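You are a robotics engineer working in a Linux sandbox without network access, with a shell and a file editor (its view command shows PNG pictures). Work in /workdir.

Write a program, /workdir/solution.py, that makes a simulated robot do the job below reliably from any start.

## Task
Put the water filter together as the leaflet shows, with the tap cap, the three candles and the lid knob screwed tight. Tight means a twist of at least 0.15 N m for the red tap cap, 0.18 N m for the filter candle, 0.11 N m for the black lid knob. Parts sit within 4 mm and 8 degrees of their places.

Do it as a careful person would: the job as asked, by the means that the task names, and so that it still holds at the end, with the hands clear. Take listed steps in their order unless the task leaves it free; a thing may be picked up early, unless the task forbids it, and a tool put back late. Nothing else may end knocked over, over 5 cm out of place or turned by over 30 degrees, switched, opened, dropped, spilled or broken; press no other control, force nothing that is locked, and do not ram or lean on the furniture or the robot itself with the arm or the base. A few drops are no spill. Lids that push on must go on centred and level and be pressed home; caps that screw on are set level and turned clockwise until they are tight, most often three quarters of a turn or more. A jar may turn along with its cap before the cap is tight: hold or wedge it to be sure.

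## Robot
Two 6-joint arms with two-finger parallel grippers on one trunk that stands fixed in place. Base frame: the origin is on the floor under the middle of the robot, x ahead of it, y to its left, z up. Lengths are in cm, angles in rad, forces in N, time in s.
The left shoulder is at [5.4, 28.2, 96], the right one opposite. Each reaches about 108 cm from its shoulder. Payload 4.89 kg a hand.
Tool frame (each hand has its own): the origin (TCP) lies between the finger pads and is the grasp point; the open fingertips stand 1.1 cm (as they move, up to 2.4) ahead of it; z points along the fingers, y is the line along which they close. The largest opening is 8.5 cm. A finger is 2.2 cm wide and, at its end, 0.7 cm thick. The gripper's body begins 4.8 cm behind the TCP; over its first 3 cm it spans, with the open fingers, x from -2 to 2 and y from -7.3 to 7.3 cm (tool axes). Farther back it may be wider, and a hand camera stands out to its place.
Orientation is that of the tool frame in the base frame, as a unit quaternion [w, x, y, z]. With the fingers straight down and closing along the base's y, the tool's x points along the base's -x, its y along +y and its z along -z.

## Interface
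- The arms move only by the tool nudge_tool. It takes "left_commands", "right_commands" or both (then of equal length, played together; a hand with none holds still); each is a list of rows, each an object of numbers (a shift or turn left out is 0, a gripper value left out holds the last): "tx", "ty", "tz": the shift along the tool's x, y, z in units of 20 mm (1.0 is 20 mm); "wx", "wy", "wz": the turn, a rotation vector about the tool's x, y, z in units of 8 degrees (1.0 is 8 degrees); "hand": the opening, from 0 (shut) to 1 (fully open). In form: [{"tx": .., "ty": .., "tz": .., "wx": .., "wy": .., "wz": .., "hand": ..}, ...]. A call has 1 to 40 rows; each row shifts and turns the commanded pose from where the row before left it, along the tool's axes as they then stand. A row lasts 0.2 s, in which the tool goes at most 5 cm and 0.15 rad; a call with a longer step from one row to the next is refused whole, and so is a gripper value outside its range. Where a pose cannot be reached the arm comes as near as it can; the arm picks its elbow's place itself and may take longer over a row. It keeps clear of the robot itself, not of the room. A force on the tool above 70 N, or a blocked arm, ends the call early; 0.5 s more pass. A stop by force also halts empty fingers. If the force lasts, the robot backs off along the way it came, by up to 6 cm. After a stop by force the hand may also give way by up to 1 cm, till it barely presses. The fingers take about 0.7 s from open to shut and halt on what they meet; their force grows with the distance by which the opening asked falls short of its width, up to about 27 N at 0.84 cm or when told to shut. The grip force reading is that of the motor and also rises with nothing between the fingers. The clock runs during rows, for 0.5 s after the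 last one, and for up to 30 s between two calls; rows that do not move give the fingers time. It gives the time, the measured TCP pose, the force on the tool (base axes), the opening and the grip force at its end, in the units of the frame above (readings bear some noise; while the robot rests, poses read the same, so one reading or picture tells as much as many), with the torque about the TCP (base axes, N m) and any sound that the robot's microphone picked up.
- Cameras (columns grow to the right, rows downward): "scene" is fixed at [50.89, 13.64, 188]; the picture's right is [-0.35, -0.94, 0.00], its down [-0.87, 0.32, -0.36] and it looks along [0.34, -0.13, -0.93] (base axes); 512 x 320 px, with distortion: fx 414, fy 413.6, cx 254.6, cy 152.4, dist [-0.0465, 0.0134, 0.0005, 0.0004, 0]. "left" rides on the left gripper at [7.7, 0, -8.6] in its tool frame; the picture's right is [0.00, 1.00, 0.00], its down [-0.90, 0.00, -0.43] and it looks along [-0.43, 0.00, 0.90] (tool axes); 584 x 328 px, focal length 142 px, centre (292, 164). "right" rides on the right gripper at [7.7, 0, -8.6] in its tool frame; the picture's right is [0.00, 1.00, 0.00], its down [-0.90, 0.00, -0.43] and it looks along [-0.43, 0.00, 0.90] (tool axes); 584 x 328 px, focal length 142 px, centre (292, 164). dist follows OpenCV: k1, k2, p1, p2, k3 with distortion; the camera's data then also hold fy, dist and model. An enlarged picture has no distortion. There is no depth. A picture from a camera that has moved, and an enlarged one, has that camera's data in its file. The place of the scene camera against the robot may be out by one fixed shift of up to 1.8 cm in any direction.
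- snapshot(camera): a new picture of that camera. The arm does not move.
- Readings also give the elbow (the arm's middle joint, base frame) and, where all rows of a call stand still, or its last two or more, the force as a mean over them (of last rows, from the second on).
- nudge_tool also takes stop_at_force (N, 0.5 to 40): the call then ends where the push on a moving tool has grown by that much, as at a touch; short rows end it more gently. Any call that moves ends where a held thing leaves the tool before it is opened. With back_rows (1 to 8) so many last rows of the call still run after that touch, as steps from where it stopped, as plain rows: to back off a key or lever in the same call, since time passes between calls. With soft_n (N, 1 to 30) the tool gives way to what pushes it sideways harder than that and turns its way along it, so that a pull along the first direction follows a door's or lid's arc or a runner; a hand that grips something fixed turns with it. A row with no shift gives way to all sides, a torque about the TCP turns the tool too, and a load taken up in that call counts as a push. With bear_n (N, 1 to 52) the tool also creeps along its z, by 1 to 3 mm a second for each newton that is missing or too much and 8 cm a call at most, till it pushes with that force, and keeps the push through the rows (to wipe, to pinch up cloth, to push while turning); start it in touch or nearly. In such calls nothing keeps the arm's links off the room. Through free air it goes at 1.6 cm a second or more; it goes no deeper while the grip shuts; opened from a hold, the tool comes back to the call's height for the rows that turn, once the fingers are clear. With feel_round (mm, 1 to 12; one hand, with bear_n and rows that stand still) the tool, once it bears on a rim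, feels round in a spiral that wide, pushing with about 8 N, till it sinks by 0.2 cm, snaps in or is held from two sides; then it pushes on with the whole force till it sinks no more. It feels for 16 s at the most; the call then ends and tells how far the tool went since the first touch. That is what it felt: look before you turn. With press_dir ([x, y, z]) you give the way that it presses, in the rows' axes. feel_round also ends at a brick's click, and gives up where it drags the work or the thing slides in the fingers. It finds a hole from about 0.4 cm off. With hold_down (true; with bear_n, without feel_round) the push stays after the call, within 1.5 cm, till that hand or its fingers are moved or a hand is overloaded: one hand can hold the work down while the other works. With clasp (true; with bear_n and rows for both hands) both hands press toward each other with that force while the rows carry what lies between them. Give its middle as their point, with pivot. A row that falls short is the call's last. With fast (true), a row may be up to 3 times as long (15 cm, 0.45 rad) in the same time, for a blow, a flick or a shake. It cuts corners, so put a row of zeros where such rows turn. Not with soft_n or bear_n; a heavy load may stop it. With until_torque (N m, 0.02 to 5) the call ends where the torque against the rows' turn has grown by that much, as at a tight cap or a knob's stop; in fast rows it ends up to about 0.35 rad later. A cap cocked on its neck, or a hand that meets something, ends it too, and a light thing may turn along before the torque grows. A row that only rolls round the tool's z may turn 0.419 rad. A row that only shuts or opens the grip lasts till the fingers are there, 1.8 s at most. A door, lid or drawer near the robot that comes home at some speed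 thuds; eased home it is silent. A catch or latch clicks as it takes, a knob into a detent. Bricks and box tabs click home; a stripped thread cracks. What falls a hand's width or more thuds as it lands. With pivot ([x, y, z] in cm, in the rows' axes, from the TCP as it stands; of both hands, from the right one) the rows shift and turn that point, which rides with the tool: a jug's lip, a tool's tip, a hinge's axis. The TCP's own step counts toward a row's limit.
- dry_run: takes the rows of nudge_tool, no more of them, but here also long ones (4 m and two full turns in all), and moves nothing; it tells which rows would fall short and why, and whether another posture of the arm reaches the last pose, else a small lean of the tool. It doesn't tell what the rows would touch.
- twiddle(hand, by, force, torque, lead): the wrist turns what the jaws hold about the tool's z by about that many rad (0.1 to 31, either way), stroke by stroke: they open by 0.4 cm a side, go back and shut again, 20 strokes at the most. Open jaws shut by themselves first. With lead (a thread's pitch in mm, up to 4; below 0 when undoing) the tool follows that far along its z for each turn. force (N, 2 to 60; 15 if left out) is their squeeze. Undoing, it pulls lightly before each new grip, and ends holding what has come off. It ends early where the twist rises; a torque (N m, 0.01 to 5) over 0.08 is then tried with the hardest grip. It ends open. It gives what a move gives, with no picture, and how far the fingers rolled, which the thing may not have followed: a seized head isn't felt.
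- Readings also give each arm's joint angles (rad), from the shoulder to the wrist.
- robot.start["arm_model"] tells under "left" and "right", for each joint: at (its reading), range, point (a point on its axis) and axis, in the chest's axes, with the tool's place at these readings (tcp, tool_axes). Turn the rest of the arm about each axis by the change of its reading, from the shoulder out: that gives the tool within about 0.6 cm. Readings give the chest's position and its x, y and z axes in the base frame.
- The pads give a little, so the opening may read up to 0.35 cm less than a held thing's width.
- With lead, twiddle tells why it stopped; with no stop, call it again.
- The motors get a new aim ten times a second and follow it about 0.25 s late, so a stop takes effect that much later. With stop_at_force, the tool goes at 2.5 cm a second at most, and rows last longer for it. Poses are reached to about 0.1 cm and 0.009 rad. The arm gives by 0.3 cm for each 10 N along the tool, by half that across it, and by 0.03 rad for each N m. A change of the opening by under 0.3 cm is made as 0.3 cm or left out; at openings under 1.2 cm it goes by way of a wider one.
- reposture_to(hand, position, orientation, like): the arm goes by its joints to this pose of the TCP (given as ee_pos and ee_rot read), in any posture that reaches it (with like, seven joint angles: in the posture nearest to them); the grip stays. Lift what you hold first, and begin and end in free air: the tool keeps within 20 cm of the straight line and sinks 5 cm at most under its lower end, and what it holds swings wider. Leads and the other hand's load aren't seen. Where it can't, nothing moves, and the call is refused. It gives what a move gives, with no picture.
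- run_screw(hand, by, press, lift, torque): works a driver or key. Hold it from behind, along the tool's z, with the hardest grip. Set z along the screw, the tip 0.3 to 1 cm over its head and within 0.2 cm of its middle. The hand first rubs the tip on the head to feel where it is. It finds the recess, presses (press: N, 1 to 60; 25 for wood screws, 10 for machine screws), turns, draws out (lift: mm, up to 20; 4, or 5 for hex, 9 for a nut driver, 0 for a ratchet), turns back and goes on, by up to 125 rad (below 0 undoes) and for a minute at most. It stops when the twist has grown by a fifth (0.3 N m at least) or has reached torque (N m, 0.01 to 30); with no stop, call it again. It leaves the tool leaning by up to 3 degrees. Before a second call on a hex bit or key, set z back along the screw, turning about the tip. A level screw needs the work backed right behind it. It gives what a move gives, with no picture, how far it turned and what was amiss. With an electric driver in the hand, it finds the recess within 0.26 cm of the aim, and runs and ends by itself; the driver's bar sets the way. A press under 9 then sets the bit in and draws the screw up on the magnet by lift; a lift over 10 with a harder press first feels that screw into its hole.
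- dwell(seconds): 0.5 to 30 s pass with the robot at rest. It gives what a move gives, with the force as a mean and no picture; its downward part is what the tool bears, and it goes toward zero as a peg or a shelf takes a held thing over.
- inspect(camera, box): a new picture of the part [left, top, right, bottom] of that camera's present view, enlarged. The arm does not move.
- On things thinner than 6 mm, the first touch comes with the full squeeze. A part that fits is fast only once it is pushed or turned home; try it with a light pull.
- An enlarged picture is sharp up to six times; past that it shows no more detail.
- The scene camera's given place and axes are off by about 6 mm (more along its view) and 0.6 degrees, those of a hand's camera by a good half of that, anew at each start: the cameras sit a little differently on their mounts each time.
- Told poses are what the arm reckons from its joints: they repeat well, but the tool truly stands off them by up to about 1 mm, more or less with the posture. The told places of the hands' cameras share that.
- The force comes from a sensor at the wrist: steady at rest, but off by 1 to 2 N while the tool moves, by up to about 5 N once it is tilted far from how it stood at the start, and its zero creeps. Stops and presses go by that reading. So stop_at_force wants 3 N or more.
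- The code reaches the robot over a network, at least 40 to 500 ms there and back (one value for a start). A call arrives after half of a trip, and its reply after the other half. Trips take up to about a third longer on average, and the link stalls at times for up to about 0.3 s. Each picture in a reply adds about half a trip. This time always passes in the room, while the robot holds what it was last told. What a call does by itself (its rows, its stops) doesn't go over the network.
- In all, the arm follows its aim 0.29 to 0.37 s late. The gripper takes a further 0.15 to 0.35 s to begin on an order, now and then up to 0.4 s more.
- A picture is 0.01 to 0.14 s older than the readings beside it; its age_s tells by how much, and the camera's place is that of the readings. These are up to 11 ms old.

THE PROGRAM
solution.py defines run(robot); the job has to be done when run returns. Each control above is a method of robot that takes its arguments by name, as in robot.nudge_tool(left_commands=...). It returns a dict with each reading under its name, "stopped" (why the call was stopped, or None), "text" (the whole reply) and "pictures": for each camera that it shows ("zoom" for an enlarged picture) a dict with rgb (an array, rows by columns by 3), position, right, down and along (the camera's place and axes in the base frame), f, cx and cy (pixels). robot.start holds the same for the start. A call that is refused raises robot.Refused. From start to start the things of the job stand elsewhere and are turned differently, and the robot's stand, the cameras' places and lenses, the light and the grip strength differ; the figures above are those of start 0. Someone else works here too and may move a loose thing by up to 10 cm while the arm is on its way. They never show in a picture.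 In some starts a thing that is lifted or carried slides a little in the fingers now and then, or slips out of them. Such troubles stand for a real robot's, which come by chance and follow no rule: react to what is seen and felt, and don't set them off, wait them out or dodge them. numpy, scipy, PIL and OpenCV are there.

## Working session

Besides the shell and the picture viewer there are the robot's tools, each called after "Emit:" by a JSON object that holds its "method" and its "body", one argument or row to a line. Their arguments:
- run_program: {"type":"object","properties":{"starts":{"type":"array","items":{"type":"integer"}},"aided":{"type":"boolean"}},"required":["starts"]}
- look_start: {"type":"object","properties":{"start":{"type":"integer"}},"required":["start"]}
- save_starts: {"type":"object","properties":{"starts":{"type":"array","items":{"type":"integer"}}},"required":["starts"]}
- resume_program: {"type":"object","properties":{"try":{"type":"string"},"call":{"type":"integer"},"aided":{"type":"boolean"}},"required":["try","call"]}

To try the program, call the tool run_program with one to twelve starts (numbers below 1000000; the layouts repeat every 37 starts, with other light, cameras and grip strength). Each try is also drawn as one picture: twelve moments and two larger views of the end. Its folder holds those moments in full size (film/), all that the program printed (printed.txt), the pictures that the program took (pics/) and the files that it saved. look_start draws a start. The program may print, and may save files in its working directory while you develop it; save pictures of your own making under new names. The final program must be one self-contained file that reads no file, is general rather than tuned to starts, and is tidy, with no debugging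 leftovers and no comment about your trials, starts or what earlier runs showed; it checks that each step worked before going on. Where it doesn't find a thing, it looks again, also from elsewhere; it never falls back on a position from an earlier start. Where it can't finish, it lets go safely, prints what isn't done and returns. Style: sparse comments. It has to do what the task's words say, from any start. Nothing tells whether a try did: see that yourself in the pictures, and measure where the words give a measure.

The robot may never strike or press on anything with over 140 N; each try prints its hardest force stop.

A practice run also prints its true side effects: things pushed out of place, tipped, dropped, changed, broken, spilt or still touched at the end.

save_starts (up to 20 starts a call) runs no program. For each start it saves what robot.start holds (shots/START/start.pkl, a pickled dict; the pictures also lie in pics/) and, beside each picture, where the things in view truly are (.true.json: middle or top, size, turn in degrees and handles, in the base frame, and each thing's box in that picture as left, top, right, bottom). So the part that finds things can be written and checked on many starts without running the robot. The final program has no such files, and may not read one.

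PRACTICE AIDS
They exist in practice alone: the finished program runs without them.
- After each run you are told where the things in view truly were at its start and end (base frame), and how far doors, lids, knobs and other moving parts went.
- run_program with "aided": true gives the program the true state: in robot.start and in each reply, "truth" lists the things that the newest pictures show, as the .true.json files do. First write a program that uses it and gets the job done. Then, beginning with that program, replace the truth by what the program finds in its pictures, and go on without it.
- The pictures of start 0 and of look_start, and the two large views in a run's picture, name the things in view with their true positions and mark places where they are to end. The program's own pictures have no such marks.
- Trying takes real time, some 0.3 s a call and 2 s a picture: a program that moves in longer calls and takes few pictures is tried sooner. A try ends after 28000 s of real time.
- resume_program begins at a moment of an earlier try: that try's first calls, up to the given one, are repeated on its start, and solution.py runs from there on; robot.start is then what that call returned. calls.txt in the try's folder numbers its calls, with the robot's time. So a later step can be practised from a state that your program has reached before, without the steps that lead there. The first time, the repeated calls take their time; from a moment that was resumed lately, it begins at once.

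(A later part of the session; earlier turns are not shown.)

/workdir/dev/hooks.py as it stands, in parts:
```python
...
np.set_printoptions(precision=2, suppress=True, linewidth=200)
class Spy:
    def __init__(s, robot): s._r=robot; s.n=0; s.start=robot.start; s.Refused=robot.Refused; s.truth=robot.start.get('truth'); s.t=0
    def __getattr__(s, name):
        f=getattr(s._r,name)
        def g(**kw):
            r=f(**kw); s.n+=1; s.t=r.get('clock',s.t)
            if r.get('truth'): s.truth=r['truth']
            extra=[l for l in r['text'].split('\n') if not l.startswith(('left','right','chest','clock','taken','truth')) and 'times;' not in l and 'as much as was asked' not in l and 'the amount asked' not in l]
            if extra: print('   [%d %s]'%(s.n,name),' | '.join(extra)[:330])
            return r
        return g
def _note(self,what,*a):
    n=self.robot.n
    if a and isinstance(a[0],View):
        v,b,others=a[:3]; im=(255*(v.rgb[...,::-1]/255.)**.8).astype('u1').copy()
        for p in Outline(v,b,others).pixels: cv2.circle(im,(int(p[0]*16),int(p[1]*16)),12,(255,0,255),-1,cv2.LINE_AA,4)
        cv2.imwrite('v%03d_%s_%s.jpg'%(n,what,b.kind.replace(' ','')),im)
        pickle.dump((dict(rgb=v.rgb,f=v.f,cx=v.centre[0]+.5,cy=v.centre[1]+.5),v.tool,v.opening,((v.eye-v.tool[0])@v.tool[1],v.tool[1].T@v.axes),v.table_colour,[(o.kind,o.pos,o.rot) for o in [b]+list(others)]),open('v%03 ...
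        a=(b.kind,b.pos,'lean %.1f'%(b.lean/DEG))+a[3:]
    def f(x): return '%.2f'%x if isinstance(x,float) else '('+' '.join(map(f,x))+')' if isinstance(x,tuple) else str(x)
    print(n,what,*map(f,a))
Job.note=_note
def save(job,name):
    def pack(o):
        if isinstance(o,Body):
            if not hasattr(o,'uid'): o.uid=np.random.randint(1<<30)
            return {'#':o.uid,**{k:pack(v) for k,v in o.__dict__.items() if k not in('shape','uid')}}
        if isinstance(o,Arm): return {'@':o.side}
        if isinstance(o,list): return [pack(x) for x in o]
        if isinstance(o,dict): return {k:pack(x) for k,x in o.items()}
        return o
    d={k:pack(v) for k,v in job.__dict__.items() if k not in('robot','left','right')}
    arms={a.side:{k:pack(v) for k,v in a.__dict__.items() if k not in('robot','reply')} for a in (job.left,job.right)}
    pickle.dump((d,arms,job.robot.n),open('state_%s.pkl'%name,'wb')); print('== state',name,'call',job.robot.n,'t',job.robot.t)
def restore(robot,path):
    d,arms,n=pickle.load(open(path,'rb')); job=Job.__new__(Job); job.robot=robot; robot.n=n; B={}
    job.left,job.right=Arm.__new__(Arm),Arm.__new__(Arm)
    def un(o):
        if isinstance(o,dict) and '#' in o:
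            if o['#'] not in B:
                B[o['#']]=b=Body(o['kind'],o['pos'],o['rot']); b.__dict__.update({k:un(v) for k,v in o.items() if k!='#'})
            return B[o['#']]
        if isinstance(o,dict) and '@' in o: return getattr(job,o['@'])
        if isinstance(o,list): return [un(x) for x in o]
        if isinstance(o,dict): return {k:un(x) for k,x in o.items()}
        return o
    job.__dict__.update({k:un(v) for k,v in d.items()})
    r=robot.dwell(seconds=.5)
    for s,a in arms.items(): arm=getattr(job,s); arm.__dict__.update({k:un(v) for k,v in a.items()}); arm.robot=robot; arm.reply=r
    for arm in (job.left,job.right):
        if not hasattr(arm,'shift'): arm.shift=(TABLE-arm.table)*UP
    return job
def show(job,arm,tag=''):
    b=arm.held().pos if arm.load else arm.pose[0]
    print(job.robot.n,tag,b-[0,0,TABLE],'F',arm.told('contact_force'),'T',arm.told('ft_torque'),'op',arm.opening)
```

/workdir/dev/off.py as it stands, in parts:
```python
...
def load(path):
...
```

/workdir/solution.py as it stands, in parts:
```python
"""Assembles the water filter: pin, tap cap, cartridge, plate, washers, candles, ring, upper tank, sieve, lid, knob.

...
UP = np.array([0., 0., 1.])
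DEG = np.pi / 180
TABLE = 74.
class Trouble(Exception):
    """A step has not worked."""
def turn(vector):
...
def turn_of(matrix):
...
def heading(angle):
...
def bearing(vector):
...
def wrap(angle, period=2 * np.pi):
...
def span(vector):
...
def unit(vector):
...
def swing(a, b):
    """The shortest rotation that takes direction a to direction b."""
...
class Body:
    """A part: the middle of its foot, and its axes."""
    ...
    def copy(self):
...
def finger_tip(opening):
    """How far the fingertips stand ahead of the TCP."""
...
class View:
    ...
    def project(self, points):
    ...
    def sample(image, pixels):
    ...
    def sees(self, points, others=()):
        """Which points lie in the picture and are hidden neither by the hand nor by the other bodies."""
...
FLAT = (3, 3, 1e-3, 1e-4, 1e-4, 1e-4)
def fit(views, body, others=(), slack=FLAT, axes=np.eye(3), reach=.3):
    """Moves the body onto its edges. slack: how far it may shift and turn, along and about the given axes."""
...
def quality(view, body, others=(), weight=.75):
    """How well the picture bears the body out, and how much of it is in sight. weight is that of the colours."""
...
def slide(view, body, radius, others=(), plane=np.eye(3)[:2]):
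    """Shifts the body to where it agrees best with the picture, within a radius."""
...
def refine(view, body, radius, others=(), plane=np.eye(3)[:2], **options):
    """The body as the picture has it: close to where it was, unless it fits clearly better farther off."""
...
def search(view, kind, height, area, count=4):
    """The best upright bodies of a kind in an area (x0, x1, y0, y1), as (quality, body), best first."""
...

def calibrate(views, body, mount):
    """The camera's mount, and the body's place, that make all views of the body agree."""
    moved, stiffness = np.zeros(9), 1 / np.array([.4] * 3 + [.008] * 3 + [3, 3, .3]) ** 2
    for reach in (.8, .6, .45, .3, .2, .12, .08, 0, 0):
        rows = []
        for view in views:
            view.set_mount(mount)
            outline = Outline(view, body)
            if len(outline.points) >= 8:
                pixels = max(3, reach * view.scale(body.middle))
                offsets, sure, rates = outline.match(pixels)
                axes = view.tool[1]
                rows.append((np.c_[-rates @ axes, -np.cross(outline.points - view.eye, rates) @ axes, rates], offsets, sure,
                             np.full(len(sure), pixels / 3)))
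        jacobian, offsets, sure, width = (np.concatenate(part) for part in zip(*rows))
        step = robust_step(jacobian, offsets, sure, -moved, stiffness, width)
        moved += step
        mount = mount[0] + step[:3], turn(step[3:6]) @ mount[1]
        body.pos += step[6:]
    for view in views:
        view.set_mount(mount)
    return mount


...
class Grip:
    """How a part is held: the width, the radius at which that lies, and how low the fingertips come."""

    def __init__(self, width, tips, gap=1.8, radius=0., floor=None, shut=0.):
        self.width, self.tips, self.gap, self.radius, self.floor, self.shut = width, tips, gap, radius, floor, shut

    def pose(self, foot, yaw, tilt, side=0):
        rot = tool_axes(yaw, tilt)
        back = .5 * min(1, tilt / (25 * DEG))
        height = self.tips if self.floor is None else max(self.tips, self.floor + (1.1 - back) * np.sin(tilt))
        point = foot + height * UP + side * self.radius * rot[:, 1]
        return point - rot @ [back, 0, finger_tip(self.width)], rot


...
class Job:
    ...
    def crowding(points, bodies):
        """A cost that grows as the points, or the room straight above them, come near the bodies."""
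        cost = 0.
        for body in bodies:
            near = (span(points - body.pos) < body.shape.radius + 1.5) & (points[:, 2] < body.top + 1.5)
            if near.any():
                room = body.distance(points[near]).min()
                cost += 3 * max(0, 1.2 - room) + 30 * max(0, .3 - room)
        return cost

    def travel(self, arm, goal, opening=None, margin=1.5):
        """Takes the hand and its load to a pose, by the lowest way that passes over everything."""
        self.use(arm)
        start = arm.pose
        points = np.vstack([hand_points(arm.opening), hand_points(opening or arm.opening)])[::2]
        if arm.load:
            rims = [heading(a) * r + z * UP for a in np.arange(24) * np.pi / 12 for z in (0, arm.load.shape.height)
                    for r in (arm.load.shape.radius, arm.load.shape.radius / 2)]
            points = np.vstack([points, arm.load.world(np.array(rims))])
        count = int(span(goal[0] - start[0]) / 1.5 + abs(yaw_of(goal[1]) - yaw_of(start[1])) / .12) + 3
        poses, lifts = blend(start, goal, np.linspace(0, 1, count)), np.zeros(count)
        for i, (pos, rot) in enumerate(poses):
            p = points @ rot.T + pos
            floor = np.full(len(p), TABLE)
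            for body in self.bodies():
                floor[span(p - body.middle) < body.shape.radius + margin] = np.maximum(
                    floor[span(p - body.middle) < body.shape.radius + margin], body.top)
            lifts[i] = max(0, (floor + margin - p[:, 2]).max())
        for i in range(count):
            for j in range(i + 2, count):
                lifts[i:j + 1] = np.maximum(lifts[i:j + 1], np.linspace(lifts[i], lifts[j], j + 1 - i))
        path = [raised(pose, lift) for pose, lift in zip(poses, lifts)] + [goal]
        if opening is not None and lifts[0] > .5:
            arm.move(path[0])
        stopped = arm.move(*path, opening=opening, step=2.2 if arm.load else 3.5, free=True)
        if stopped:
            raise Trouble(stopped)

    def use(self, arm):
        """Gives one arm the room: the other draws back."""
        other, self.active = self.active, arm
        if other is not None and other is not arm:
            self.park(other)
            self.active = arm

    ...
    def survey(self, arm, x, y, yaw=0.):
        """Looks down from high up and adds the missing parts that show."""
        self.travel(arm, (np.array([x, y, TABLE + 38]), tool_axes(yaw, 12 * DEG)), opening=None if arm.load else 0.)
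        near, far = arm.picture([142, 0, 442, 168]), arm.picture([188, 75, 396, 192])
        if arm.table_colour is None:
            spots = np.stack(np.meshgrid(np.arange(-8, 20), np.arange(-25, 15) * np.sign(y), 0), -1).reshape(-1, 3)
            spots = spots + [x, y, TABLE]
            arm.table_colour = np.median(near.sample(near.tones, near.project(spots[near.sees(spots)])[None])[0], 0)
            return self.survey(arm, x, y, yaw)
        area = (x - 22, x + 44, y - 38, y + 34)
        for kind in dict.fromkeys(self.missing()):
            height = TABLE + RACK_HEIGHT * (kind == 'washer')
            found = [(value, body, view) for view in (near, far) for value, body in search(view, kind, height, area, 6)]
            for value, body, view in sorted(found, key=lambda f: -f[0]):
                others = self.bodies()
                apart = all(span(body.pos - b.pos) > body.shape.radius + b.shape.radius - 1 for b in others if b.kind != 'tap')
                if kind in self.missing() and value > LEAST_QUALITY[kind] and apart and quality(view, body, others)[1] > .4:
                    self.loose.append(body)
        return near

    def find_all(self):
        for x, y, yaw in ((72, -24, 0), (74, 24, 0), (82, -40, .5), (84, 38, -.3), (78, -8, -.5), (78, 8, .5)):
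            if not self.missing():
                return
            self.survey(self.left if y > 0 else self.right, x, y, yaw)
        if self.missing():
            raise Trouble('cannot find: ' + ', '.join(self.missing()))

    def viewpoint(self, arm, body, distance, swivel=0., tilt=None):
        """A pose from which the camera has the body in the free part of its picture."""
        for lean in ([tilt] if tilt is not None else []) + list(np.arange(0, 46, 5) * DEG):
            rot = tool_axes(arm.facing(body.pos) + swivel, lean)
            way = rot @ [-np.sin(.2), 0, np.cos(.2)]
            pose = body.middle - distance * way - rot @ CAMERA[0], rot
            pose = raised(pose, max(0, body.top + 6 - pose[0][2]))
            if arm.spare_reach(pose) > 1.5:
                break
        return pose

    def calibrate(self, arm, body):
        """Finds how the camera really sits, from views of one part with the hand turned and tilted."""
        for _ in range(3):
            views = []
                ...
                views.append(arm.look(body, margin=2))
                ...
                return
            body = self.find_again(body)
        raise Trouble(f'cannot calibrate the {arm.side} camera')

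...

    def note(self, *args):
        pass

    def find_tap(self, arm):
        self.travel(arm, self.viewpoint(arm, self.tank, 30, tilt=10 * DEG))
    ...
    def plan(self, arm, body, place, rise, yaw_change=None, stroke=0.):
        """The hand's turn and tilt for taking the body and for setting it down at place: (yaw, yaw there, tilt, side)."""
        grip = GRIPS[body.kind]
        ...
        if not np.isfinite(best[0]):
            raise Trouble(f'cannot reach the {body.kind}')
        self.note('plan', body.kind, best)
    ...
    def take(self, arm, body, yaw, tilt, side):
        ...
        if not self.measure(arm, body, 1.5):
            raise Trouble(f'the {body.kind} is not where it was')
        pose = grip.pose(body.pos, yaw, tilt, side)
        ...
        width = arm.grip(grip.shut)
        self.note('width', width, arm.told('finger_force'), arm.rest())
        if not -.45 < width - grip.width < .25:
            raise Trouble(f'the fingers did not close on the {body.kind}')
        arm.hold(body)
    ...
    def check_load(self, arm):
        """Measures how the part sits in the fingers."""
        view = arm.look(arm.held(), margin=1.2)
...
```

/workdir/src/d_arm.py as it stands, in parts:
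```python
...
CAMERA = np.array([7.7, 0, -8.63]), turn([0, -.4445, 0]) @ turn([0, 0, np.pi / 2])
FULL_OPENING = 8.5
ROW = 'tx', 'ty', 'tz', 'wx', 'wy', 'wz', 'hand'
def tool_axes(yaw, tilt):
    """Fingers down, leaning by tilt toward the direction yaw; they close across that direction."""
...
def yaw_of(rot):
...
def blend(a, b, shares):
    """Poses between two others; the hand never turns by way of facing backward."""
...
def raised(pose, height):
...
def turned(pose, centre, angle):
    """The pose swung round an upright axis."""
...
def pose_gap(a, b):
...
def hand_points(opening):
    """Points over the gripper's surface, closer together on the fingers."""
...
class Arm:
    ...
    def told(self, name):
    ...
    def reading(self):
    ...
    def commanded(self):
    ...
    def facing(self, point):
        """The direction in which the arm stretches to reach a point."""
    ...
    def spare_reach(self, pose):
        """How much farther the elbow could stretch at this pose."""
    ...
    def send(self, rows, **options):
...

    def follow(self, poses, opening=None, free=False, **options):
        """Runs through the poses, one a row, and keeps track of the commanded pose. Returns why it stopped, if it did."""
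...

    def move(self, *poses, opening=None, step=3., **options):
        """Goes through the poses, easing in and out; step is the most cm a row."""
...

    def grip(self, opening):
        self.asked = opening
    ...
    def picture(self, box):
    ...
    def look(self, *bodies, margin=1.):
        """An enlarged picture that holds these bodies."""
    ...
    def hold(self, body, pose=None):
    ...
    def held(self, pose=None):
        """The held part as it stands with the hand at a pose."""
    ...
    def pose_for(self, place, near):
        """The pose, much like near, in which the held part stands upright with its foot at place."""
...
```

```bash
cd /workdir && python3 - <<'E'
p='src/d_arm.py'; s=open(p).read()
old=s[s.index("    def follow(self"):s.index("    def move(self")]
new='''    def follow(self, poses, opening=None, trust=0., **options):
        """Runs through the poses, one a row, and returns why it stopped early, if it did.

        trust is how far the commanded pose is then taken to be the measured one.
        """
        if opening is not None:
            self.asked = opening
        for first in range(0, len(poses), 40):
            path, rows = [self.aim], []
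            for target, axes in poses[first:first + 40]:
                pos, rot = path[-1]
                # rows count in hundredths of a cm and of a degree; what is left over goes into the next row
                shift = np.round((target - self.offset - pos) @ rot, 2)
                twist = np.round(turn_of(rot.T @ axes) / DEG, 2)
                rows.append(dict(zip(ROW, map(float, np.r_[shift / 2, twist / 8, self.asked / FULL_OPENING]))))
                path.append((pos + rot @ shift, rot @ turn(twist * DEG)))
            stopped = self.send(rows, **options)
            here = self.reading()
            if stopped and 'as far along' in stopped:
                passed = [pose for a, b in zip(path, path[1:]) for pose in blend(a, b, np.linspace(0, 1, 11))]
                self.aim = min(passed, key=lambda pose: pose_gap(pose, here))
            elif stopped or trust and pose_gap(path[-1], here) > .4:
                self.aim = here
            else:
                self.aim = blend(path[-1], here, [trust])[0]
            if stopped:
                return stopped
        return None

'''
s=s.replace(old,new)
s=s.replace('''    def grip(self, opening):''','''    def creep(self, pose, force=4, trust=0.):
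        """Goes slowly to a pose. Returns whether it met something on the way."""
        stopped = self.move(pose, step=.4, stop_at_force=force, trust=trust)
        if stopped and 'as much as was asked' not in stopped:
            raise Trouble(stopped)
        return bool(stopped)

    def bear(self, force, seconds, **options):
        """Presses straight down with a force, and eases off again."""
        down = [float(c) for c in -self.aim[1][2]]
        self.follow([self.commanded] * int(seconds * 5), bear_n=force, press_dir=down, trust=1, **options)
        self.creep(raised(self.commanded, -1), 3)

    def grip(self, opening):''')
open(p,'w').write(s)
E
cat > src/e_job.py <<'E'
# ---------------------------------------------------------------- the job

class Grip:
    """How a part is held: the width, the radius at which that lies, and how low the fingertips come."""

    def __init__(self, width, tips, gap=1.8, radius=0., floor=None, shut=0.):
        self.width, self.tips, self.gap, self.radius, self.floor, self.shut = width, tips, gap, radius, floor, shut

    def pose(self, foot, yaw, tilt, side=0):
        rot = tool_axes(yaw, tilt)
        back = .5 * min(1, tilt / (25 * DEG))
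        height = self.tips if self.floor is None else max(self.tips, self.floor + (1.1 - back) * np.sin(tilt))
        point = foot + height * UP + side * self.radius * rot[:, 1]
        return point - rot @ [back, 0, finger_tip(self.width)], rot


class Seat:
    """Where a part goes: how high over the foot of its base.

    Above that place it first meets the base at entry, and the hand brings it down to short. It is then screwed
    in if there is a torque.
    """

    def __init__(self, side, base, height, entry, short=0., torque=0., press=4.):
        self.side, self.base, self.height, self.entry, self.short = side, base, height, entry, short
        self.torque, self.press = torque, press


GRIPS = {
    'pin': Grip(1.2, 2.1),
    'cap': Grip(3.1, 1.0),
    'cartridge': Grip(4.5, 4.4),
    'plate': Grip(.5, 1.5, gap=1.2, radius=6.84, floor=1.45),
    'washer': Grip(3.0, -.05, gap=1.4, shut=2.4),
    'candle': Grip(3.6, 4.2),
    'ring': Grip(.73, .4, radius=7.53, floor=.3),
    'upper tank': Grip(.3, 7.3, radius=7.35),
    'sieve': Grip(1.6, .5, floor=.48),
    'lid': Grip(2.6, 1.7, floor=1.7),
    'knob': Grip(3.2, .5, floor=.3),
}
SEATS = {
    'pin': Seat('right', 'tap', .5, 2.4),
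    'cap': Seat('right', 'tap', 1.38, 2.5, short=.78, torque=.28),
    'cartridge': Seat('right', 'tank', 3.4, 1.1, short=.7),
    'plate': Seat('left', 'tank', 11.7, .8),
    'washer': Seat('left', 'stud', 0, 2, short=1.2),
    'candle': Seat('right', 'stud', .5, 1.5, short=.8, torque=.32),
    'ring': Seat('left', 'plate', 1.3, 1.8, short=1.45),
    'upper tank': Seat('right', 'plate', 2.18, .92),
    'sieve': Seat('right', 'upper tank', 8.6, 1.4),
    'lid': Seat('left', 'sieve', 1.08, .7),
    'knob': Seat('right', 'lid', 2.8, 1.4, short=.5, torque=.22, press=12),
}
STEPS = [kind for kind in SEATS for _ in range(3 if SEATS[kind].base == 'stud' else 1)]
SEARCH_ORDER = ('tank', 'plate', 'sieve', 'ring', 'upper tank', 'lid', 'cartridge', 'cap', 'pin', 'candle', 'knob', 'washer')
LEAST_QUALITY = {'tank': .42, 'plate': .7, 'sieve': .5, 'ring': .5, 'upper tank': .3, 'lid': .45, 'cartridge': .5, 'cap': .4,
                 'pin': .3, 'candle': .38, 'knob': .42, 'washer': .42}
RACK_HEIGHT = 1.3
TAP_RADIUS, TAP_FOOT = 11.92, 4.1
STUD_RADIUS, PLATE_FLOOR = 4.0, 1.3
STROKE, THREAD_TURNS = 90 * DEG, 4
SOFTNESS = .055
SURE = .38


class Job:
    def __init__(self, robot):
        self.robot = robot
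        self.left, self.right = Arm(robot, 'left'), Arm(robot, 'right')
        self.active = None
        self.loose, self.built = [], []
        self.rack = 0.
        self.origin = None
        self.done = 0

    # ---- the room

    def bodies(self, *without):
        return [b for b in self.built + self.loose if b not in without]

    def part(self, kind):
        return min((b for b in self.loose if b.kind == kind), key=lambda b: b.pos[0])

    def fixed(self, *kinds):
        return [b for b in self.built if b.kind in kinds]

    @staticmethod
    def crowding(points, bodies):
        """A cost that grows as the points, or the room straight above them, come near the bodies."""
        cost = 0.
        for body in bodies:
            near = (span(points - body.pos) < body.shape.radius + 1.5) & (points[:, 2] < body.top + 1.5)
            if near.any():
                room = body.distance(points[near]).min()
                cost += 3 * max(0, 1.2 - room) + 30 * max(0, .3 - room)
        return cost

    def travel(self, arm, goal, opening=None, margin=1.5):
        """Takes the hand and its load to a pose, by the lowest way that passes over everything."""
        self.use(arm)
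        start = arm.pose
        points = np.vstack([hand_points(arm.opening), hand_points(opening or arm.opening)])[::2]
        if arm.load:
            rims = [heading(a) * r + z * UP for a in np.arange(24) * np.pi / 12 for z in (0, arm.load.shape.height)
                    for r in (arm.load.shape.radius, arm.load.shape.radius / 2)]
            points = np.vstack([points, arm.load.world(np.array(rims))])
        count = int(span(goal[0] - start[0]) / 1.5 + abs(yaw_of(goal[1]) - yaw_of(start[1])) / .12) + 3
        poses, lifts = blend(start, goal, np.linspace(0, 1, count)), np.zeros(count)
        for i, (pos, rot) in enumerate(poses):
            p = points @ rot.T + pos
            floor = np.full(len(p), TABLE)
            for body in self.bodies():
                over = span(p - body.middle) < body.shape.radius + margin
                floor[over] = np.maximum(floor[over], body.top)
            lifts[i] = max(0, (floor + margin - p[:, 2]).max())
        for i in range(count):
            for j in range(i + 2, count):
                lifts[i:j + 1] = np.maximum(lifts[i:j + 1], np.linspace(lifts[i], lifts[j], j + 1 - i))
        path = [raised(pose, lift) for pose, lift in zip(poses, lifts)]
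        step = 2.2 if arm.load else 3.5
        stopped = lifts[0] > .5 and arm.move(path[0], step=step)
        stopped = stopped or arm.move(*path[1:], opening=opening, step=step, trust=.25)
        if stopped:
            raise Trouble(stopped)
        if lifts[-1] > .05 and arm.creep(goal, 6):
            raise Trouble('the hand met something on its way down')

    def use(self, arm):
        """Gives one arm the room: the other draws back."""
        other, self.active = self.active, arm
        if other is not None and other is not arm:
            self.park(other)
            self.active = arm

    def park(self, arm):
        self.active = arm
        self.travel(arm, (np.array([52, .85 * arm.shoulder[1], TABLE + 34]), tool_axes(0, 0)))

    # ---- finding

    def missing(self):
        have = [b.kind for b in self.bodies()]
        return [kind for kind in SEARCH_ORDER for _ in range(max(STEPS.count(kind), 1) - have.count(kind))]

    def survey(self, arm, x, y, yaw=0.):
        """Looks down from high up and adds the missing parts that show."""
        self.travel(arm, (np.array([x, y, TABLE + 38]), tool_axes(yaw, 12 * DEG)), opening=0.)
        if arm.table_colour is None:
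            view = arm.picture([142, 0, 442, 168])
            spots = np.stack(np.meshgrid(np.arange(-8, 20), np.arange(-25, 15) * np.sign(y), 0), -1).reshape(-1, 3)
            spots = spots + [x, y, TABLE]
            arm.table_colour = np.median(view.sample(view.tones, view.project(spots[view.sees(spots)])[None])[0], 0)
        views = arm.picture([142, 0, 442, 168]), arm.picture([188, 75, 396, 192])
        area = (x - 22, x + 44, y - 38, y + 34)
        for kind in dict.fromkeys(self.missing()):
            height = TABLE + RACK_HEIGHT * (kind == 'washer')
            found = [(value, body, view) for view in views for value, body in search(view, kind, height, area, 6)]
            for value, body, view in sorted(found, key=lambda f: -f[0]):
                others = self.bodies()
                apart = all(span(body.pos - b.pos) > body.shape.radius + b.shape.radius - 1 for b in others if b.kind != 'tap')
                if kind in self.missing() and value > LEAST_QUALITY[kind] and apart and quality(view, body, others)[1] > .4:
                    self.note('found', kind, body.pos, value)
                    self.loose.append(body)

    def find_all(self, first=None):
        stands = [(72, -24, 0), (74, 24, 0), (82, -40, .5), (84, 38, -.3), (78, -8, -.5), (78, 8, .5)]
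        if first is self.left:
            stands[:2] = stands[1::-1]
        for x, y, yaw in stands:
            if self.missing():
                self.survey(self.left if y > 0 else self.right, x, y, yaw)
        if self.missing():
            raise Trouble('cannot find: ' + ', '.join(self.missing()))

    def viewpoint(self, arm, body, distance, swivel=0., tilt=10 * DEG):
        """A pose from which the camera has the body in the free part of its picture."""
        for lean in [tilt, *np.arange(0, 46, 5) * DEG]:
            rot = tool_axes(arm.facing(body.pos) + swivel, lean)
            way = rot @ [-np.sin(.2), 0, np.cos(.2)]
            pose = body.middle - distance * way - rot @ CAMERA[0], rot
            pose = raised(pose, max(0, body.top + 6 - pose[0][2]))
            if arm.spare_reach(pose) > 1.5:
                break
        return pose

    def calibrate(self, arm, kind):
        """Finds how the camera really sits, from views of one part with the hand turned and tilted."""
        for _ in range(3):
            body, views = self.part(kind), []
            for distance, swivel, tilt in ((24, -1.1, 10), (21, 0, 35), (24, 1.1, 10), (21, 0, 0)):
                self.travel(arm, self.viewpoint(arm, body, distance, swivel, tilt * DEG), opening=FULL_OPENING)
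                views.append(arm.look(body, margin=2))
            guess = slide(views[-1], body.copy(), 2)
            mount = calibrate(views, guess, CAMERA)
            values = [quality(view, guess, self.bodies(body), .3)[0] for view in views]
            self.note('calibrate', kind, mount[0] - CAMERA[0], guess.pos, np.array(values))
            if min(values) > .6:
                arm.mount, arm.shift = mount, (TABLE - guess.pos[2]) * UP
                arm.offset, body.pos = arm.offset + arm.shift, guess.pos + arm.shift
                return
            self.loose.remove(body)
            self.find_all(arm)
        raise Trouble(f'cannot calibrate the {arm.side} camera')

    def measure(self, arm, body, radius=1., slack=FLAT, least_share=.2):
        """Fits the body to a new picture. Returns whether it is there, or None if too little of it is in sight."""
        view = arm.look(body, margin=radius + .6)
        others = self.bodies(body) + ([arm.held(view.tool)] if arm.load else [])
        guess, value, share = refine(view, body, radius, others, slack=slack)
        self.note('measure', view, guess, others, value, share, guess.pos - body.pos)
        if share < least_share:
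            return None
        if value > SURE * (.8 if body.shape.glass else 1):
            body.pos, body.rot = guess.pos, guess.rot
            return True
        return False

    def track(self, arm, base, radius, **options):
        """Measures a part of the filter; what is built on it and under it follows."""
        before = base.pos.copy()
        seen = self.measure(arm, base, radius, **options)
        if base.kind == 'stud':
            centre = self.fixed('plate')[0].pos
            for body in self.fixed('stud', 'washer', 'candle'):
                if body is not base:
                    body.pos = centre + turn((bearing(base.pos - centre) - bearing(before - centre)) * UP) @ (body.pos - centre)
        else:
            for body in self.built:
                if body is not base:
                    body.pos = body.pos + base.pos - before
        return seen

    def look_at(self, arm, base):
        """Takes a close look at the part of the filter on which the next one goes."""
        whole = self.fixed('plate')[0] if base.kind == 'stud' else base
        for swivel in (0, .7, -.7):
            distance = {'tap': 17, 'tank': 27, 'upper tank': 25}.get(whole.kind, 21)
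            self.travel(arm, self.viewpoint(arm, whole, distance, swivel), opening=FULL_OPENING)
            if self.track(arm, whole, 1.2) and (base is whole or self.track(arm, base, .8) is not False):
                return
        raise Trouble(f'the {base.kind} is not where it was')

    def find_tap(self, arm):
        tank = self.fixed('tank')[0]
        self.travel(arm, self.viewpoint(arm, tank, 30), opening=FULL_OPENING)
        view = arm.look(tank, margin=6)
        fit([view], slide(view, tank, 1.5))
        taps = [Body('tap', tank.pos + TAP_RADIUS * heading(a) + TAP_FOOT * UP) for a in np.arange(100, 260, 1.5) * DEG]
        self.built.append(max(taps, key=lambda tap: quality(view, tap, [tank])[0]))

    @staticmethod
    def find_studs(arm, plate):
        def studs(angle):
            return [Body('stud', plate.pos + STUD_RADIUS * heading(angle + k * 120 * DEG) + PLATE_FLOOR * UP) for k in range(3)]

        view = arm.look(plate)
        return max(map(studs, np.arange(0, 120, 1.5) * DEG), key=lambda three: sum(quality(view, s, [plate])[0] for s in three))

    def note(self, *args):
        pass

    # ---- taking

    def plan(self, arm, body, place, rise, yaw_change=None, stroke=0.):
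        """The hand's turn and tilt for taking the body and for setting it down at place: (yaw, yaw there, tilt, side)."""
        grip = GRIPS[body.kind]
        others = self.bodies(body)
        opened, shut = hand_points(grip.width + grip.gap), hand_points(grip.width + .9)
        turns = np.arange(-120, 121, 10) * DEG

        def cost(foot, yaw, tilt, side, points, lift):
            pose = grip.pose(foot, yaw, tilt, side)
            spare = min(arm.spare_reach(pose), arm.spare_reach(raised(pose, lift)))
            if spare < .7:
                return np.inf
            world = points @ pose[1].T + pose[0]
            beyond = (world[:, 0] - .3 * (world[:, 2] - TABLE)).max() - max(100, foot[0] + body.shape.radius + 2)
            low = world[points[:, 2] < -4, 2].min() - TABLE
            return (self.crowding(world, others) + .3 * max(0, 3 - spare) + max(0, beyond) + 3 * max(0, 2.5 - low)
                    + .3 * (yaw - arm.facing(foot)) ** 2)

        best = (np.inf,)
        for tilt in np.arange(0, 51, 5) * DEG:
            if 3 * tilt > best[0]:
                break
            for side in (-1, 1) if grip.radius else (0,):
                yaws = arm.facing(body.pos) + turns if body.kind != 'washer' else [self.rack]
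                takes = [cost(body.pos, yaw, tilt, side, opened, 4) for yaw in yaws]
                if yaw_change is not None:
                    for take, yaw in zip(takes, yaws):
                        best = min(best, (take + cost(place, yaw + yaw_change, tilt, side, shut, rise) + 3 * tilt,
                                          yaw, yaw + yaw_change, tilt, side))
                    continue
                there = arm.facing(place) + turns
                puts = np.array([cost(place, yaw, tilt, side, shut, 0) for yaw in there])
                over = np.array([arm.spare_reach(raised(grip.pose(place, yaw, tilt, side), rise)) < .7 for yaw in there])
                n = int(round(stroke / (10 * DEG)))
                puts = [puts[k - n:k + 1].mean() + puts[k - n:k + 1].max() if k >= n and not over[k] else np.inf
                        for k in range(len(puts))]
                best = min(best, (min(takes) + min(puts) / 2 + 3 * tilt, yaws[np.argmin(takes)], there[np.argmin(puts)], tilt, side))
        if not np.isfinite(best[0]):
            raise Trouble(f'cannot reach the {body.kind}')
        self.note('plan', body.kind, best[0], np.round(np.array(best[1:4]) / DEG), best[4])
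        return best[1:]

    def take(self, arm, body, yaw, tilt, side):
        grip = GRIPS[body.kind]
        rise = body.shape.height - grip.tips + 2.5
        self.travel(arm, raised(grip.pose(body.pos, yaw, tilt, side), rise), opening=grip.width + grip.gap)
        if not self.measure(arm, body, 1.):
            self.loose.remove(body)
            raise Trouble(f'the {body.kind} is not where it was')
        pose = grip.pose(body.pos, yaw, tilt, side)
        arm.move(raised(pose, rise - 1), trust=.5)
        if arm.creep(pose) or not self.measure(arm, body, .4):
            self.loose.remove(body)
            raise Trouble(f'the fingers do not stand round the {body.kind}')
        self.loose.remove(body)
        width = arm.grip(grip.shut)
        self.note('width', width, arm.told('finger_force'))
        if not -.45 < width - grip.width < .25:
            raise Trouble(f'the fingers did not close on the {body.kind}')
        arm.hold(body)
        arm.load.pos[1] = -side * grip.radius
        self.origin = body.pos.copy(), pose[1]
        arm.move(raised(pose, 1.5), step=.6)
        self.check_load(arm)

    def check_load(self, arm):
        """Measures how the part sits in the fingers."""
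        kind = arm.load.kind
        if arm.opening < max(GRIPS[kind].width - .5, .12):
            raise Trouble(f'the {kind} has slipped out of the fingers')
        view = arm.look(arm.held(), margin=1.2)
        before, axes = arm.held(view.tool), view.tool[1]
        others = self.bodies()
        big = before.shape.radius > 5
        squash = axes @ np.diag([1, arm.opening / 3.2 if kind == 'washer' else 1, 1]) @ axes.T
        body, value, share = refine(view, Body(kind, before.pos, squash @ before.rot), .8, others, axes.T[[0, 2]],
                                    slack=(.4, .3 if big else .03, .4, .1 if big else .01, .1, 1e-4), axes=axes,
                                    reach=.6 if big else .2)
        self.note('load', view, body, others, value, share, (body.pos - before.pos) @ axes)
        if value < SURE * (.8 if body.shape.glass else 1):
            raise Trouble(f'the {kind} has slid in the fingers')
        body.rot = swing(before.rot[:, 2], unit(body.rot[:, 2])) @ before.rot
        sight = unit(before.middle - view.eye)
        if not big and np.linalg.norm(np.cross(body.pos - before.pos, sight)) < .12:
            body.pos -= sight * ((body.pos - before.pos) @ sight)
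        arm.hold(body, view.tool)

    # ---- placing

    def lower(self, arm, base, seat, near):
        """Brings the held part over its base and lets it down into its seat."""
        def pose(height):
            return arm.pose_for(base.pos + (seat.height + height) * UP, near)

        hover = seat.entry + (3 if arm.load.kind == 'candle' else 2)
        around = [b.top - base.pos[2] - seat.height + 1.5 for b in self.fixed('candle') if arm.load.shape.radius > 5]
        self.travel(arm, pose(max([hover] + around)))
        for attempt in range(3):
            self.check_load(arm)
            if arm.creep(pose(hover), 5):
                continue
            if self.track(arm, base, .5, least_share=.35) is False:
                raise Trouble(f'the {base.kind} is not where it was')
            if not (arm.creep(pose(seat.entry + 1), trust=1) or arm.creep(pose(seat.entry + .3), trust=1)):
                self.note('over', arm.held().pos - base.pos - seat.height * UP)
                for force in (4,) if arm.load.kind == 'washer' else (4, 9, 0):
                    if force:
                        arm.creep(pose(seat.short - .5), force)
                    else:
                        arm.bear(8, 1, feel_round=4)
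                    self.note('down', force, arm.held().pos - base.pos - seat.height * UP)
                    if arm.held().pos[2] < base.pos[2] + seat.height + seat.short + .25:
                        return
            arm.move(raised(arm.commanded, hover), step=1)
        raise Trouble(f'the {arm.load.kind} does not go into its seat')

    def screw(self, arm, seat):
        """Turns the held part clockwise, stroke by stroke, until it is tight. Ends with open fingers."""
        start, centre = arm.commanded, arm.held(arm.commanded).pos
        width, done, slow = arm.opening, 0., False

        def pose(angle, force=0.):
            sunk = seat.short * min(1, (done + angle) / (2 * np.pi * THREAD_TURNS))
            return raised(turned(start, centre, -angle), -sunk - force * SOFTNESS)

        for count in range(8 * THREAD_TURNS):
            force = seat.press * (1.5 if slow or count > 5 * THREAD_TURNS else 1)
            angles = np.arange(0, STROKE + 1e-6, (2 if slow else 6) * DEG)[:40]
            stopped = arm.follow([pose(0, force / 2)] + [pose(a, force) for a in angles[:39]], until_torque=seat.torque)
            angle = yaw_of(start[1]) - yaw_of(arm.pose[1])
            pushed = arm.told('contact_force')
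            if stopped and 'torque' not in stopped:
                raise Trouble(stopped)
            arm.grip(width + .9)
            self.note('stroke', count, angle / DEG, pushed - arm.told('contact_force'), bool(stopped))
            if stopped and slow and angle < 25 * DEG:
                return
            done, slow = done + angle, bool(stopped)
            arm.move(*[pose(a) for a in np.linspace(angle, 0, 5)[1:]])
            if arm.grip(0) < width - .4:
                raise Trouble(f'the fingers have lost the {arm.load.kind}')
        raise Trouble(f'the {arm.load.kind} does not get tight')

    def press(self, arm, point, force, opening=0.):
        """Presses straight down on a point with the fingertips."""
        rot = arm.commanded[1]
        pose = point - rot[:, 2] * finger_tip(opening), rot
        self.travel(arm, raised(pose, 2), opening=opening)
        if arm.creep(raised(pose, -1)):
            arm.bear(force, 3)
        arm.move(raised(pose, 4), step=1.5, trust=1)

    def seated(self, arm, body, place):
        """Measures a part that has been let go, and tells whether it sits in its place."""
        seen = self.measure(arm, body, .3, (.2, .2, 1, .1, .1, 1e-4))
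        self.note('seated', body.kind, seen, body.pos - place, body.lean / DEG)
        return seen and abs(body.pos[2] - place[2]) < .25 and span(body.pos - place) < .8 and body.lean < 4 * DEG

    # ---- the steps

    def base_for(self, kind):
        bases = self.fixed(SEATS[kind].base)
        free = [b for b in bases if all(span(b.pos - other.pos) > 2 for other in self.fixed(kind))]
        return max(free, key=lambda b: b.pos[0])

    def fit_part(self, kind):
        seat, base = SEATS[kind], self.base_for(kind)
        arm, body = getattr(self, seat.side), self.part(kind)
        self.look_at(arm, base)
        yaw_change = None
        if kind == 'plate':
            self.travel(arm, self.viewpoint(arm, body, 20))
            self.measure(arm, body)
            away = base.pos - self.fixed('tap')[0].pos
            yaw_change = wrap(bearing(away) - bearing(self.find_studs(arm, body)[0].pos - body.pos), 120 * DEG)
        rise = 8.5 if kind in ('ring', 'upper tank') else 11 if kind == 'cartridge' else seat.entry + 3
        yaw, there, tilt, side = self.plan(arm, body, base.pos + (seat.height + seat.short / 2) * UP, rise, yaw_change,
                                           STROKE if seat.torque else 0)
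        self.take(arm, body, yaw, tilt, side)
        self.lower(arm, base, seat, tool_axes(there, tilt))
        if seat.torque:
            self.screw(arm, seat)
        else:
            arm.grip(arm.opening + .9)
        body, arm.load = arm.held(), None
        place = base.pos + seat.height * UP
        body.pos[2] = place[2]
        arm.move(raised(arm.commanded, 4), step=1.5, trust=1)
        if kind == 'cartridge':
            for force in (20, 35, 50):
                self.press(arm, body.pos + (body.shape.height + .3) * UP, force)
                if self.seated(arm, body, place):
                    break
        if not self.seated(arm, body, place):
            raise Trouble(f'the {kind} does not sit in its place')
        self.built.append(Body(kind, np.r_[body.pos[:2], place[2]]))
        if kind == 'plate':
            self.look_at(arm, self.built[-1])
            self.built += self.find_studs(arm, self.built[-1])

    def recover(self, arm):
        """Puts back what the hand still holds, draws it clear and looks for whatever is missing."""
        if arm.load and arm.opening > max(GRIPS[arm.load.kind].width - .5, .12) and arm.told('finger_force') > 3:
            foot, rot = self.origin
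            self.travel(arm, arm.pose_for(foot + 3 * UP, rot))
            arm.creep(arm.pose_for(foot - 1.5 * UP, rot))
        if arm.told('finger_force') > 3:
            arm.grip(min(arm.opening + 1.2, FULL_OPENING))
        arm.load = None
        arm.move(raised(arm.commanded, 5), step=1.5, trust=1)

    def prepare(self):
        self.park(self.left)
        self.find_all()
        self.calibrate(self.left, 'plate')
        self.calibrate(self.right, 'sieve')
        self.built.append(self.part('tank'))
        self.loose.remove(self.built[0])
        washers = sorted((b.pos for b in self.loose if b.kind == 'washer'), key=lambda p: p[0])
        self.rack = bearing(washers[-1] - washers[0])
        self.find_tap(self.right)

    def assemble(self):
        failures = 0
        while self.done < len(STEPS):
            self.note('step', STEPS[self.done])
            try:
                self.find_all(self.active)
                self.fit_part(STEPS[self.done])
                self.done, failures = self.done + 1, 0
            except Trouble as trouble:
                print(f'{STEPS[self.done]}: {trouble}')
                self.recover(self.active)
                failures += 1
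                if failures > 2:
                    raise


def run(robot):
    job = Job(robot)
    try:
        job.prepare()
        job.assemble()
        print('The filter is put together.')
    except Trouble as trouble:
        print(f'Stopped: {trouble}. Not done: {", ".join(STEPS[job.done:])}.')
    job.park(job.active)
E
cat > build.sh <<'E'
#!/bin/bash
cd /workdir
if [ -z "$1" ]; then
  cat src/*.py | python3 -c "
import sys,re
s=sys.stdin.read()
s=s.replace('    def note(self, *args):\n        pass\n\n','')
s=re.sub(r'(?m)^ *self\.note\(.*\n','',s)
sys.stdout.write(s.rstrip()+'\n')" > solution.py
else cat src/*.py dev/hooks.py "$@" > solution.py; fi
python3 -m py_compile solution.py
E
python3 - <<'E'
p='/workdir/dev/hooks.py'; s=open(p).read()
s=s.replace("    n=self.robot.n\n","    n=self.robot.n\n    if what=='step': return save(self,'%02d_%03d'%(self.done,n))\n    if what=='stroke' and a[0]%6!=1 and not a[3]: return\n")
s=s.replace("    for arm in (job.left,job.right):\n        if not hasattr(arm,'shift'): arm.shift=(TABLE-arm.table)*UP\n","")
s=s.replace("print(n,what,*map(f,a))","LOG.write(' '.join([str(n),what,*map(f,a)])+'\\n'); LOG.flush()")
s=s.replace("print('== state',name,'call',job.robot.n,'t',job.robot.t)","LOG.write('== state %s call %d t %.0f\\n'%(name,job.robot.n,job.robot.t))")
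s=s.replace("class Spy:","LOG=open('log.txt','w')\n_print=print\ndef print(*a):\n    _print(*a); _print('>>',*a,file=LOG,flush=True)\nclass Spy:")
open(p,'w').write(s)
E
cat > dev/full.py <<'E'
_run=run
def run(robot):
    t=time.time(); _run(Spy(robot)); print('real %.0f cpu %.0f'%(time.time()-t,time.process_time()))
E
cat > last.sh <<'E'
#!/bin/bash
cd /workdir; d=$(ls -d runs/${2:-}* | tail -1); echo $d; tail -${1:-200} $d/log.txt | cut -c1-220
E
./build.sh dev/full.py
```

```text
(no output)
```

Emit:
{"method": "run_program", "body": {
  "starts": [1]
}}

```text
start 1: the program ran to its end; ended at 1609 s after 725 calls; force stops 0; side effects: none; picture: runs/026_start1/film.png
truly, at the start (base frame, cm): steel lower tank middle [84.6, -2.8, 80.2], turned -91.0 degrees; orange valve pin middle [69.3, -10.8, 75.7], turned -69.0 degrees; mineral cartridge middle [67.4, -23.7, 77.4], turned -84.0 degrees; candle plate middle [93.5, 19.1, 75.6], turned -95.0 degrees; black washer middle [97.4, 33.9, 75.5], turned -86.0 degrees; black washer middle [90.9, 33.4, 75.5], turned -86.0 degrees; black washer middle [84.4, 32.9, 75.5], turned -86.0 degrees; yellow sealing ring middle [69.4, 35.9, 74.4], turned -93.0 degrees; clear upper tank middle [75.2, -45.3, 79.0], turned -89.0 degrees; blue sieve middle [94.1, -21.9, 74.9], turned -86.0 degrees; steel lid middle [72.3, 16.4, 76.1], turned -99.0 degrees; red tap cap middle [79.2, -23.7, 75.5], turned -119.0 degrees; filter candle middle [81.5, -15.4, 77.6], turned -94.0 degrees; filter candle middle [73.5, -20.6, 77.6], turned -84.0 degrees; filter candle middle [76.3, -31.3, 77.6], turned -112.0 degrees; black lid knob middle [91.6, -37.6, 75.2], turned -70.0 degrees
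truly, at the end (base frame, cm): steel lower tank middle [84.4, -2.8, 80.2], turned -91.0 degrees; orange valve pin middle [75.0, -2.7, 80.3], turned -63.0 degrees; mineral cartridge middle [87.0, -2.8, 80.8], turned -72.0 degrees; candle plate middle [87.0, -2.8, 87.3], turned -110.0 degrees; black washer middle [83.9, -5.3, 87.2], turned 148.0 degrees; black washer middle [86.4, 1.2, 87.2], turned -168.0 degrees; black washer middle [90.7, -4.2, 87.2], turned -118.0 degrees; yellow sealing ring middle [86.9, -2.9, 87.4], turned -170.0 degrees; clear upper tank middle [87.0, -2.8, 92.9], turned -109.0 degrees; blue sieve middle [86.9, -2.9, 97.4], turned -73.0 degrees; steel lid middle [87.1, -2.9, 99.7], turned -120.0 degrees; red tap cap middle [75.0, -2.7, 81.0], turned -35.0 degrees; filter candle middle [84.0, -5.4, 91.1], turned -78.0 degrees; filter candle middle [90.8, -4.2, 91.1], turned -47.0 degrees; filter candle middle [86.4, 1.1, 91.1], turned 0.0 degrees; black lid knob middle [87.1, -2.9, 101.7], turned -7.0 degrees
The filter is put together.
real 2434 cpu 37
```

```bash
cd /workdir; ./last.sh 400 | grep -v "measure\|load" | cut -c1-130
```

```text
runs/026_start1
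6 found tank [87.87 -2.97 74.  ] 0.56
6 found sieve [ 94.47 -21.79  74.  ] 0.94
6 found upper tank [ 75.78 -44.61  74.  ] 0.58
6 found cartridge [ 68.06 -23.42  74.  ] 0.77
6 found cap [ 79.74 -23.53  74.  ] 0.73
6 found pin [ 70.14 -10.73  74.  ] 0.69
6 found candle [ 82.05 -15.34  74.  ] 0.66
6 found candle [ 76.84 -31.02  74.  ] 0.64
6 found candle [ 74.14 -20.4   74.  ] 0.53
6 found knob [ 92.03 -37.26  74.  ] 0.68
11 found plate [93.4  19.19 74.  ] 0.96
11 found ring [69.13 36.32 74.  ] 0.96
11 found lid [71.97 16.55 74.  ] 0.85
11 found washer [84.41 33.19 75.3 ] 0.67
11 found washer [90.97 33.67 75.3 ] 0.63
11 found washer [97.51 34.16 75.3 ] 0.63
19 calibrate plate [-0.   -0.02  0.36] [93.33 19.12 74.07] [0.86 0.84 0.88 0.89]
28 calibrate sieve [ 0.41 -0.12 -0.82] [ 94.09 -21.92  74.  ] [0.9  0.86 0.91 0.92]
== state 00_030 call 30 t 68
33 plan pin 15.04 [15. 20. 15.] 0
40 width 1.19 32.2
48 over [-0.02  0.03  2.72]
49 down 4 [0.06 0.04 0.2 ]
52 seated pin True [ 0.04  0.04 -0.02] 0.32
== state 01_052 call 52 t 98
55 plan cap 3.58 [-56.  40.  10.] 0
62 width 3.07 32.0
70 over [-0.01  0.01  2.81]
71 down 4 [ 0.03 -0.01  0.78]
77 stroke 1 89.84 [4.9 1.1 2.8] False
101 stroke 7 89.98 [5.5 2.6 3.4] False
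125 stroke 13 89.97 [4.2 1.8 3.4] False
137 stroke 16 8.13 [ 1.1 -0.5 -0.6] True
141 stroke 17 2.19 [-0.2 -0.1  0.4] True
143 seated cap True [ 0.04  0.01 -0.11] 0.44
== state 02_143 call 143 t 321
146 plan cartridge 0.26 [ 5. 17.  5.] 0
152 width 4.47 31.8
161 over [-0.02 -0.02  1.37]
162 down 4 [-0.01 -0.01  0.7 ]
172 seated cartridge True [-0.02 -0.04 -0.02] 1.10
173 seated cartridge True [-0.03 -0.03 -0.03] 1.20
== state 03_173 call 173 t 371
179 plan plate 1.81 [24. 28.  0.] 1
185 width 0.55 31.8
193 over [ 0.12 -0.02  1.13]
194 down 4 [-0.04 -0.11  0.04]
197 seated plate True [-0.09 -0.14  0.02] 0.07
== state 04_200 call 200 t 414
203 plan washer 3.46 [  4. -10.  20.] 0
209 width 2.73 13.8
217 over [-0.01  0.04  2.34]
218 down 4 [ 0.05 -0.05  1.72]
224 over [ 0.03 -0.03  2.3 ]
225 down 4 [-0.06  0.01  0.67]
228 seated washer True [-0.07 -0.01 -0.03] 0.11
== state 05_228 call 228 t 454
231 plan washer 2.36 [  4. -59.   5.] 0
237 width 2.75 13.0
245 over [0.01 0.02 2.28]
246 down 4 [0.02 0.01 0.76]
249 seated washer True [ 0.04  0.04 -0.03] 0.23
== state 06_249 call 249 t 484
252 plan washer 7.03 [   4. -103.   40.] 0
258 width 2.73 14.4
266 over [-0.02 -0.    2.28]
267 down 4 [ 0.01 -0.02  1.65]
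273 over [-0.03 -0.01  2.3 ]
274 down 4 [-0.02 -0.01  0.67]
277 seated washer True [-0.04 -0.03 -0.04] 0.02
== state 07_277 call 277 t 524
281 plan candle 1.27 [ 7. 66. 20.] 0
287 width 3.60 31.9
295 over [-0.1   0.04  1.81]
296 down 4 [0.03 0.01 0.72]
302 stroke 1 89.59 [5.7 3.3 6.2] False
326 stroke 7 89.52 [3.7 0.8 3.9] False
350 stroke 13 89.39 [ 3.7 -2.4  4.9] False
362 stroke 16 14.04 [-1.   0.   0.3] True
366 stroke 17 6.88 [-0.7 -0.3  1.3] True
368 seated candle True [-0.1  -0.66 -0.03] 0.30
== state 08_368 call 368 t 764
371 plan candle 1.05 [-52.  70.  10.] 0
377 width 3.60 31.3
385 over [-0.01 -0.01  1.77]
386 down 4 [ 0.01 -0.04  0.78]
392 stroke 1 89.79 [ 1.1 -1.1  5.4] False
416 stroke 7 89.68 [ 0.8 -1.5  3.5] False
440 stroke 13 89.64 [ 0.9 -1.2  3.9] False
452 stroke 16 6.10 [-2.3 -2.  -0.7] True
456 stroke 17 3.92 [0.4 1.7 0.4] True
458 seated candle True [ 0.09 -0.08 -0.07] 0.23
== state 09_458 call 458 t 992
461 plan candle 0.45 [30. 56.  5.] 0
468 width 3.57 31.5
476 over [ 0.01 -0.01  1.86]
477 down 4 [-0.02  0.01  0.77]
483 stroke 1 90.02 [2.6 0.6 4.2] False
507 stroke 7 89.91 [2.2 1.1 5.9] False
531 stroke 13 89.87 [2.6 0.4 4. ] False
543 stroke 16 14.14 [ 0.4 -0.5  0.5] True
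547 stroke 17 3.77 [-0.2  0.3  0.7] True
549 seated candle True [ 0.03  0.17 -0.09] 0.31
== state 10_549 call 549 t 1223
552 plan ring 26.92 [  7. -71.  40.] -1
559 width 0.67 31.3
567 over [0.02 0.   2.06]
568 down 4 [-0.05 -0.06  1.41]
571 seated ring True [-0.09 -0.05  0.01] 0.34
== state 11_571 call 571 t 1263
575 plan upper tank 0.23 [-13. -33.   0.] -1
581 width 0.35 28.3
589 over [0.01 0.11 1.13]
590 down 4 [-0.    0.03 -0.07]
593 seated upper tank True [ 0.06  0.04 -0.11] 0.36
== state 12_593 call 593 t 1307
595 plan sieve 0.62 [ 4. 27. 10.] 0
601 width 1.59 31.6
609 over [-0.    0.02  1.69]
610 down 4 [0.03 0.02 0.01]
613 seated sieve True [ 0.04  0.01 -0.02] 0.24
== state 13_613 call 613 t 1338
616 plan lid 1.05 [-10. -21.  20.] 0
622 width 2.61 31.4
630 over [-0.04 -0.07  0.96]
631 down 4 [0.05 0.01 0.06]
634 seated lid True [ 0.   -0.    0.05] 0.12
== state 14_634 call 634 t 1375
637 plan knob 1.59 [-6. 67. 20.] 0
643 width 3.16 31.8
651 over [0.02 0.01 1.72]
652 down 4 [0.   0.03 0.55]
658 stroke 1 89.77 [-0.5 -0.6 10.6] False
682 stroke 7 89.79 [ 2.4 -2.5 11. ] False
706 stroke 13 89.77 [ 2.3 -2.3 11. ] False
718 stroke 16 7.81 [-0.2  0.1 -0.2] True
722 stroke 17 1.71 [ 0.8 -0.4  0.5] True
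724 seated knob True [ 0.04  0.   -0.02] 0.01
>> The filter is put together.
>> real 2434 cpu 37
```

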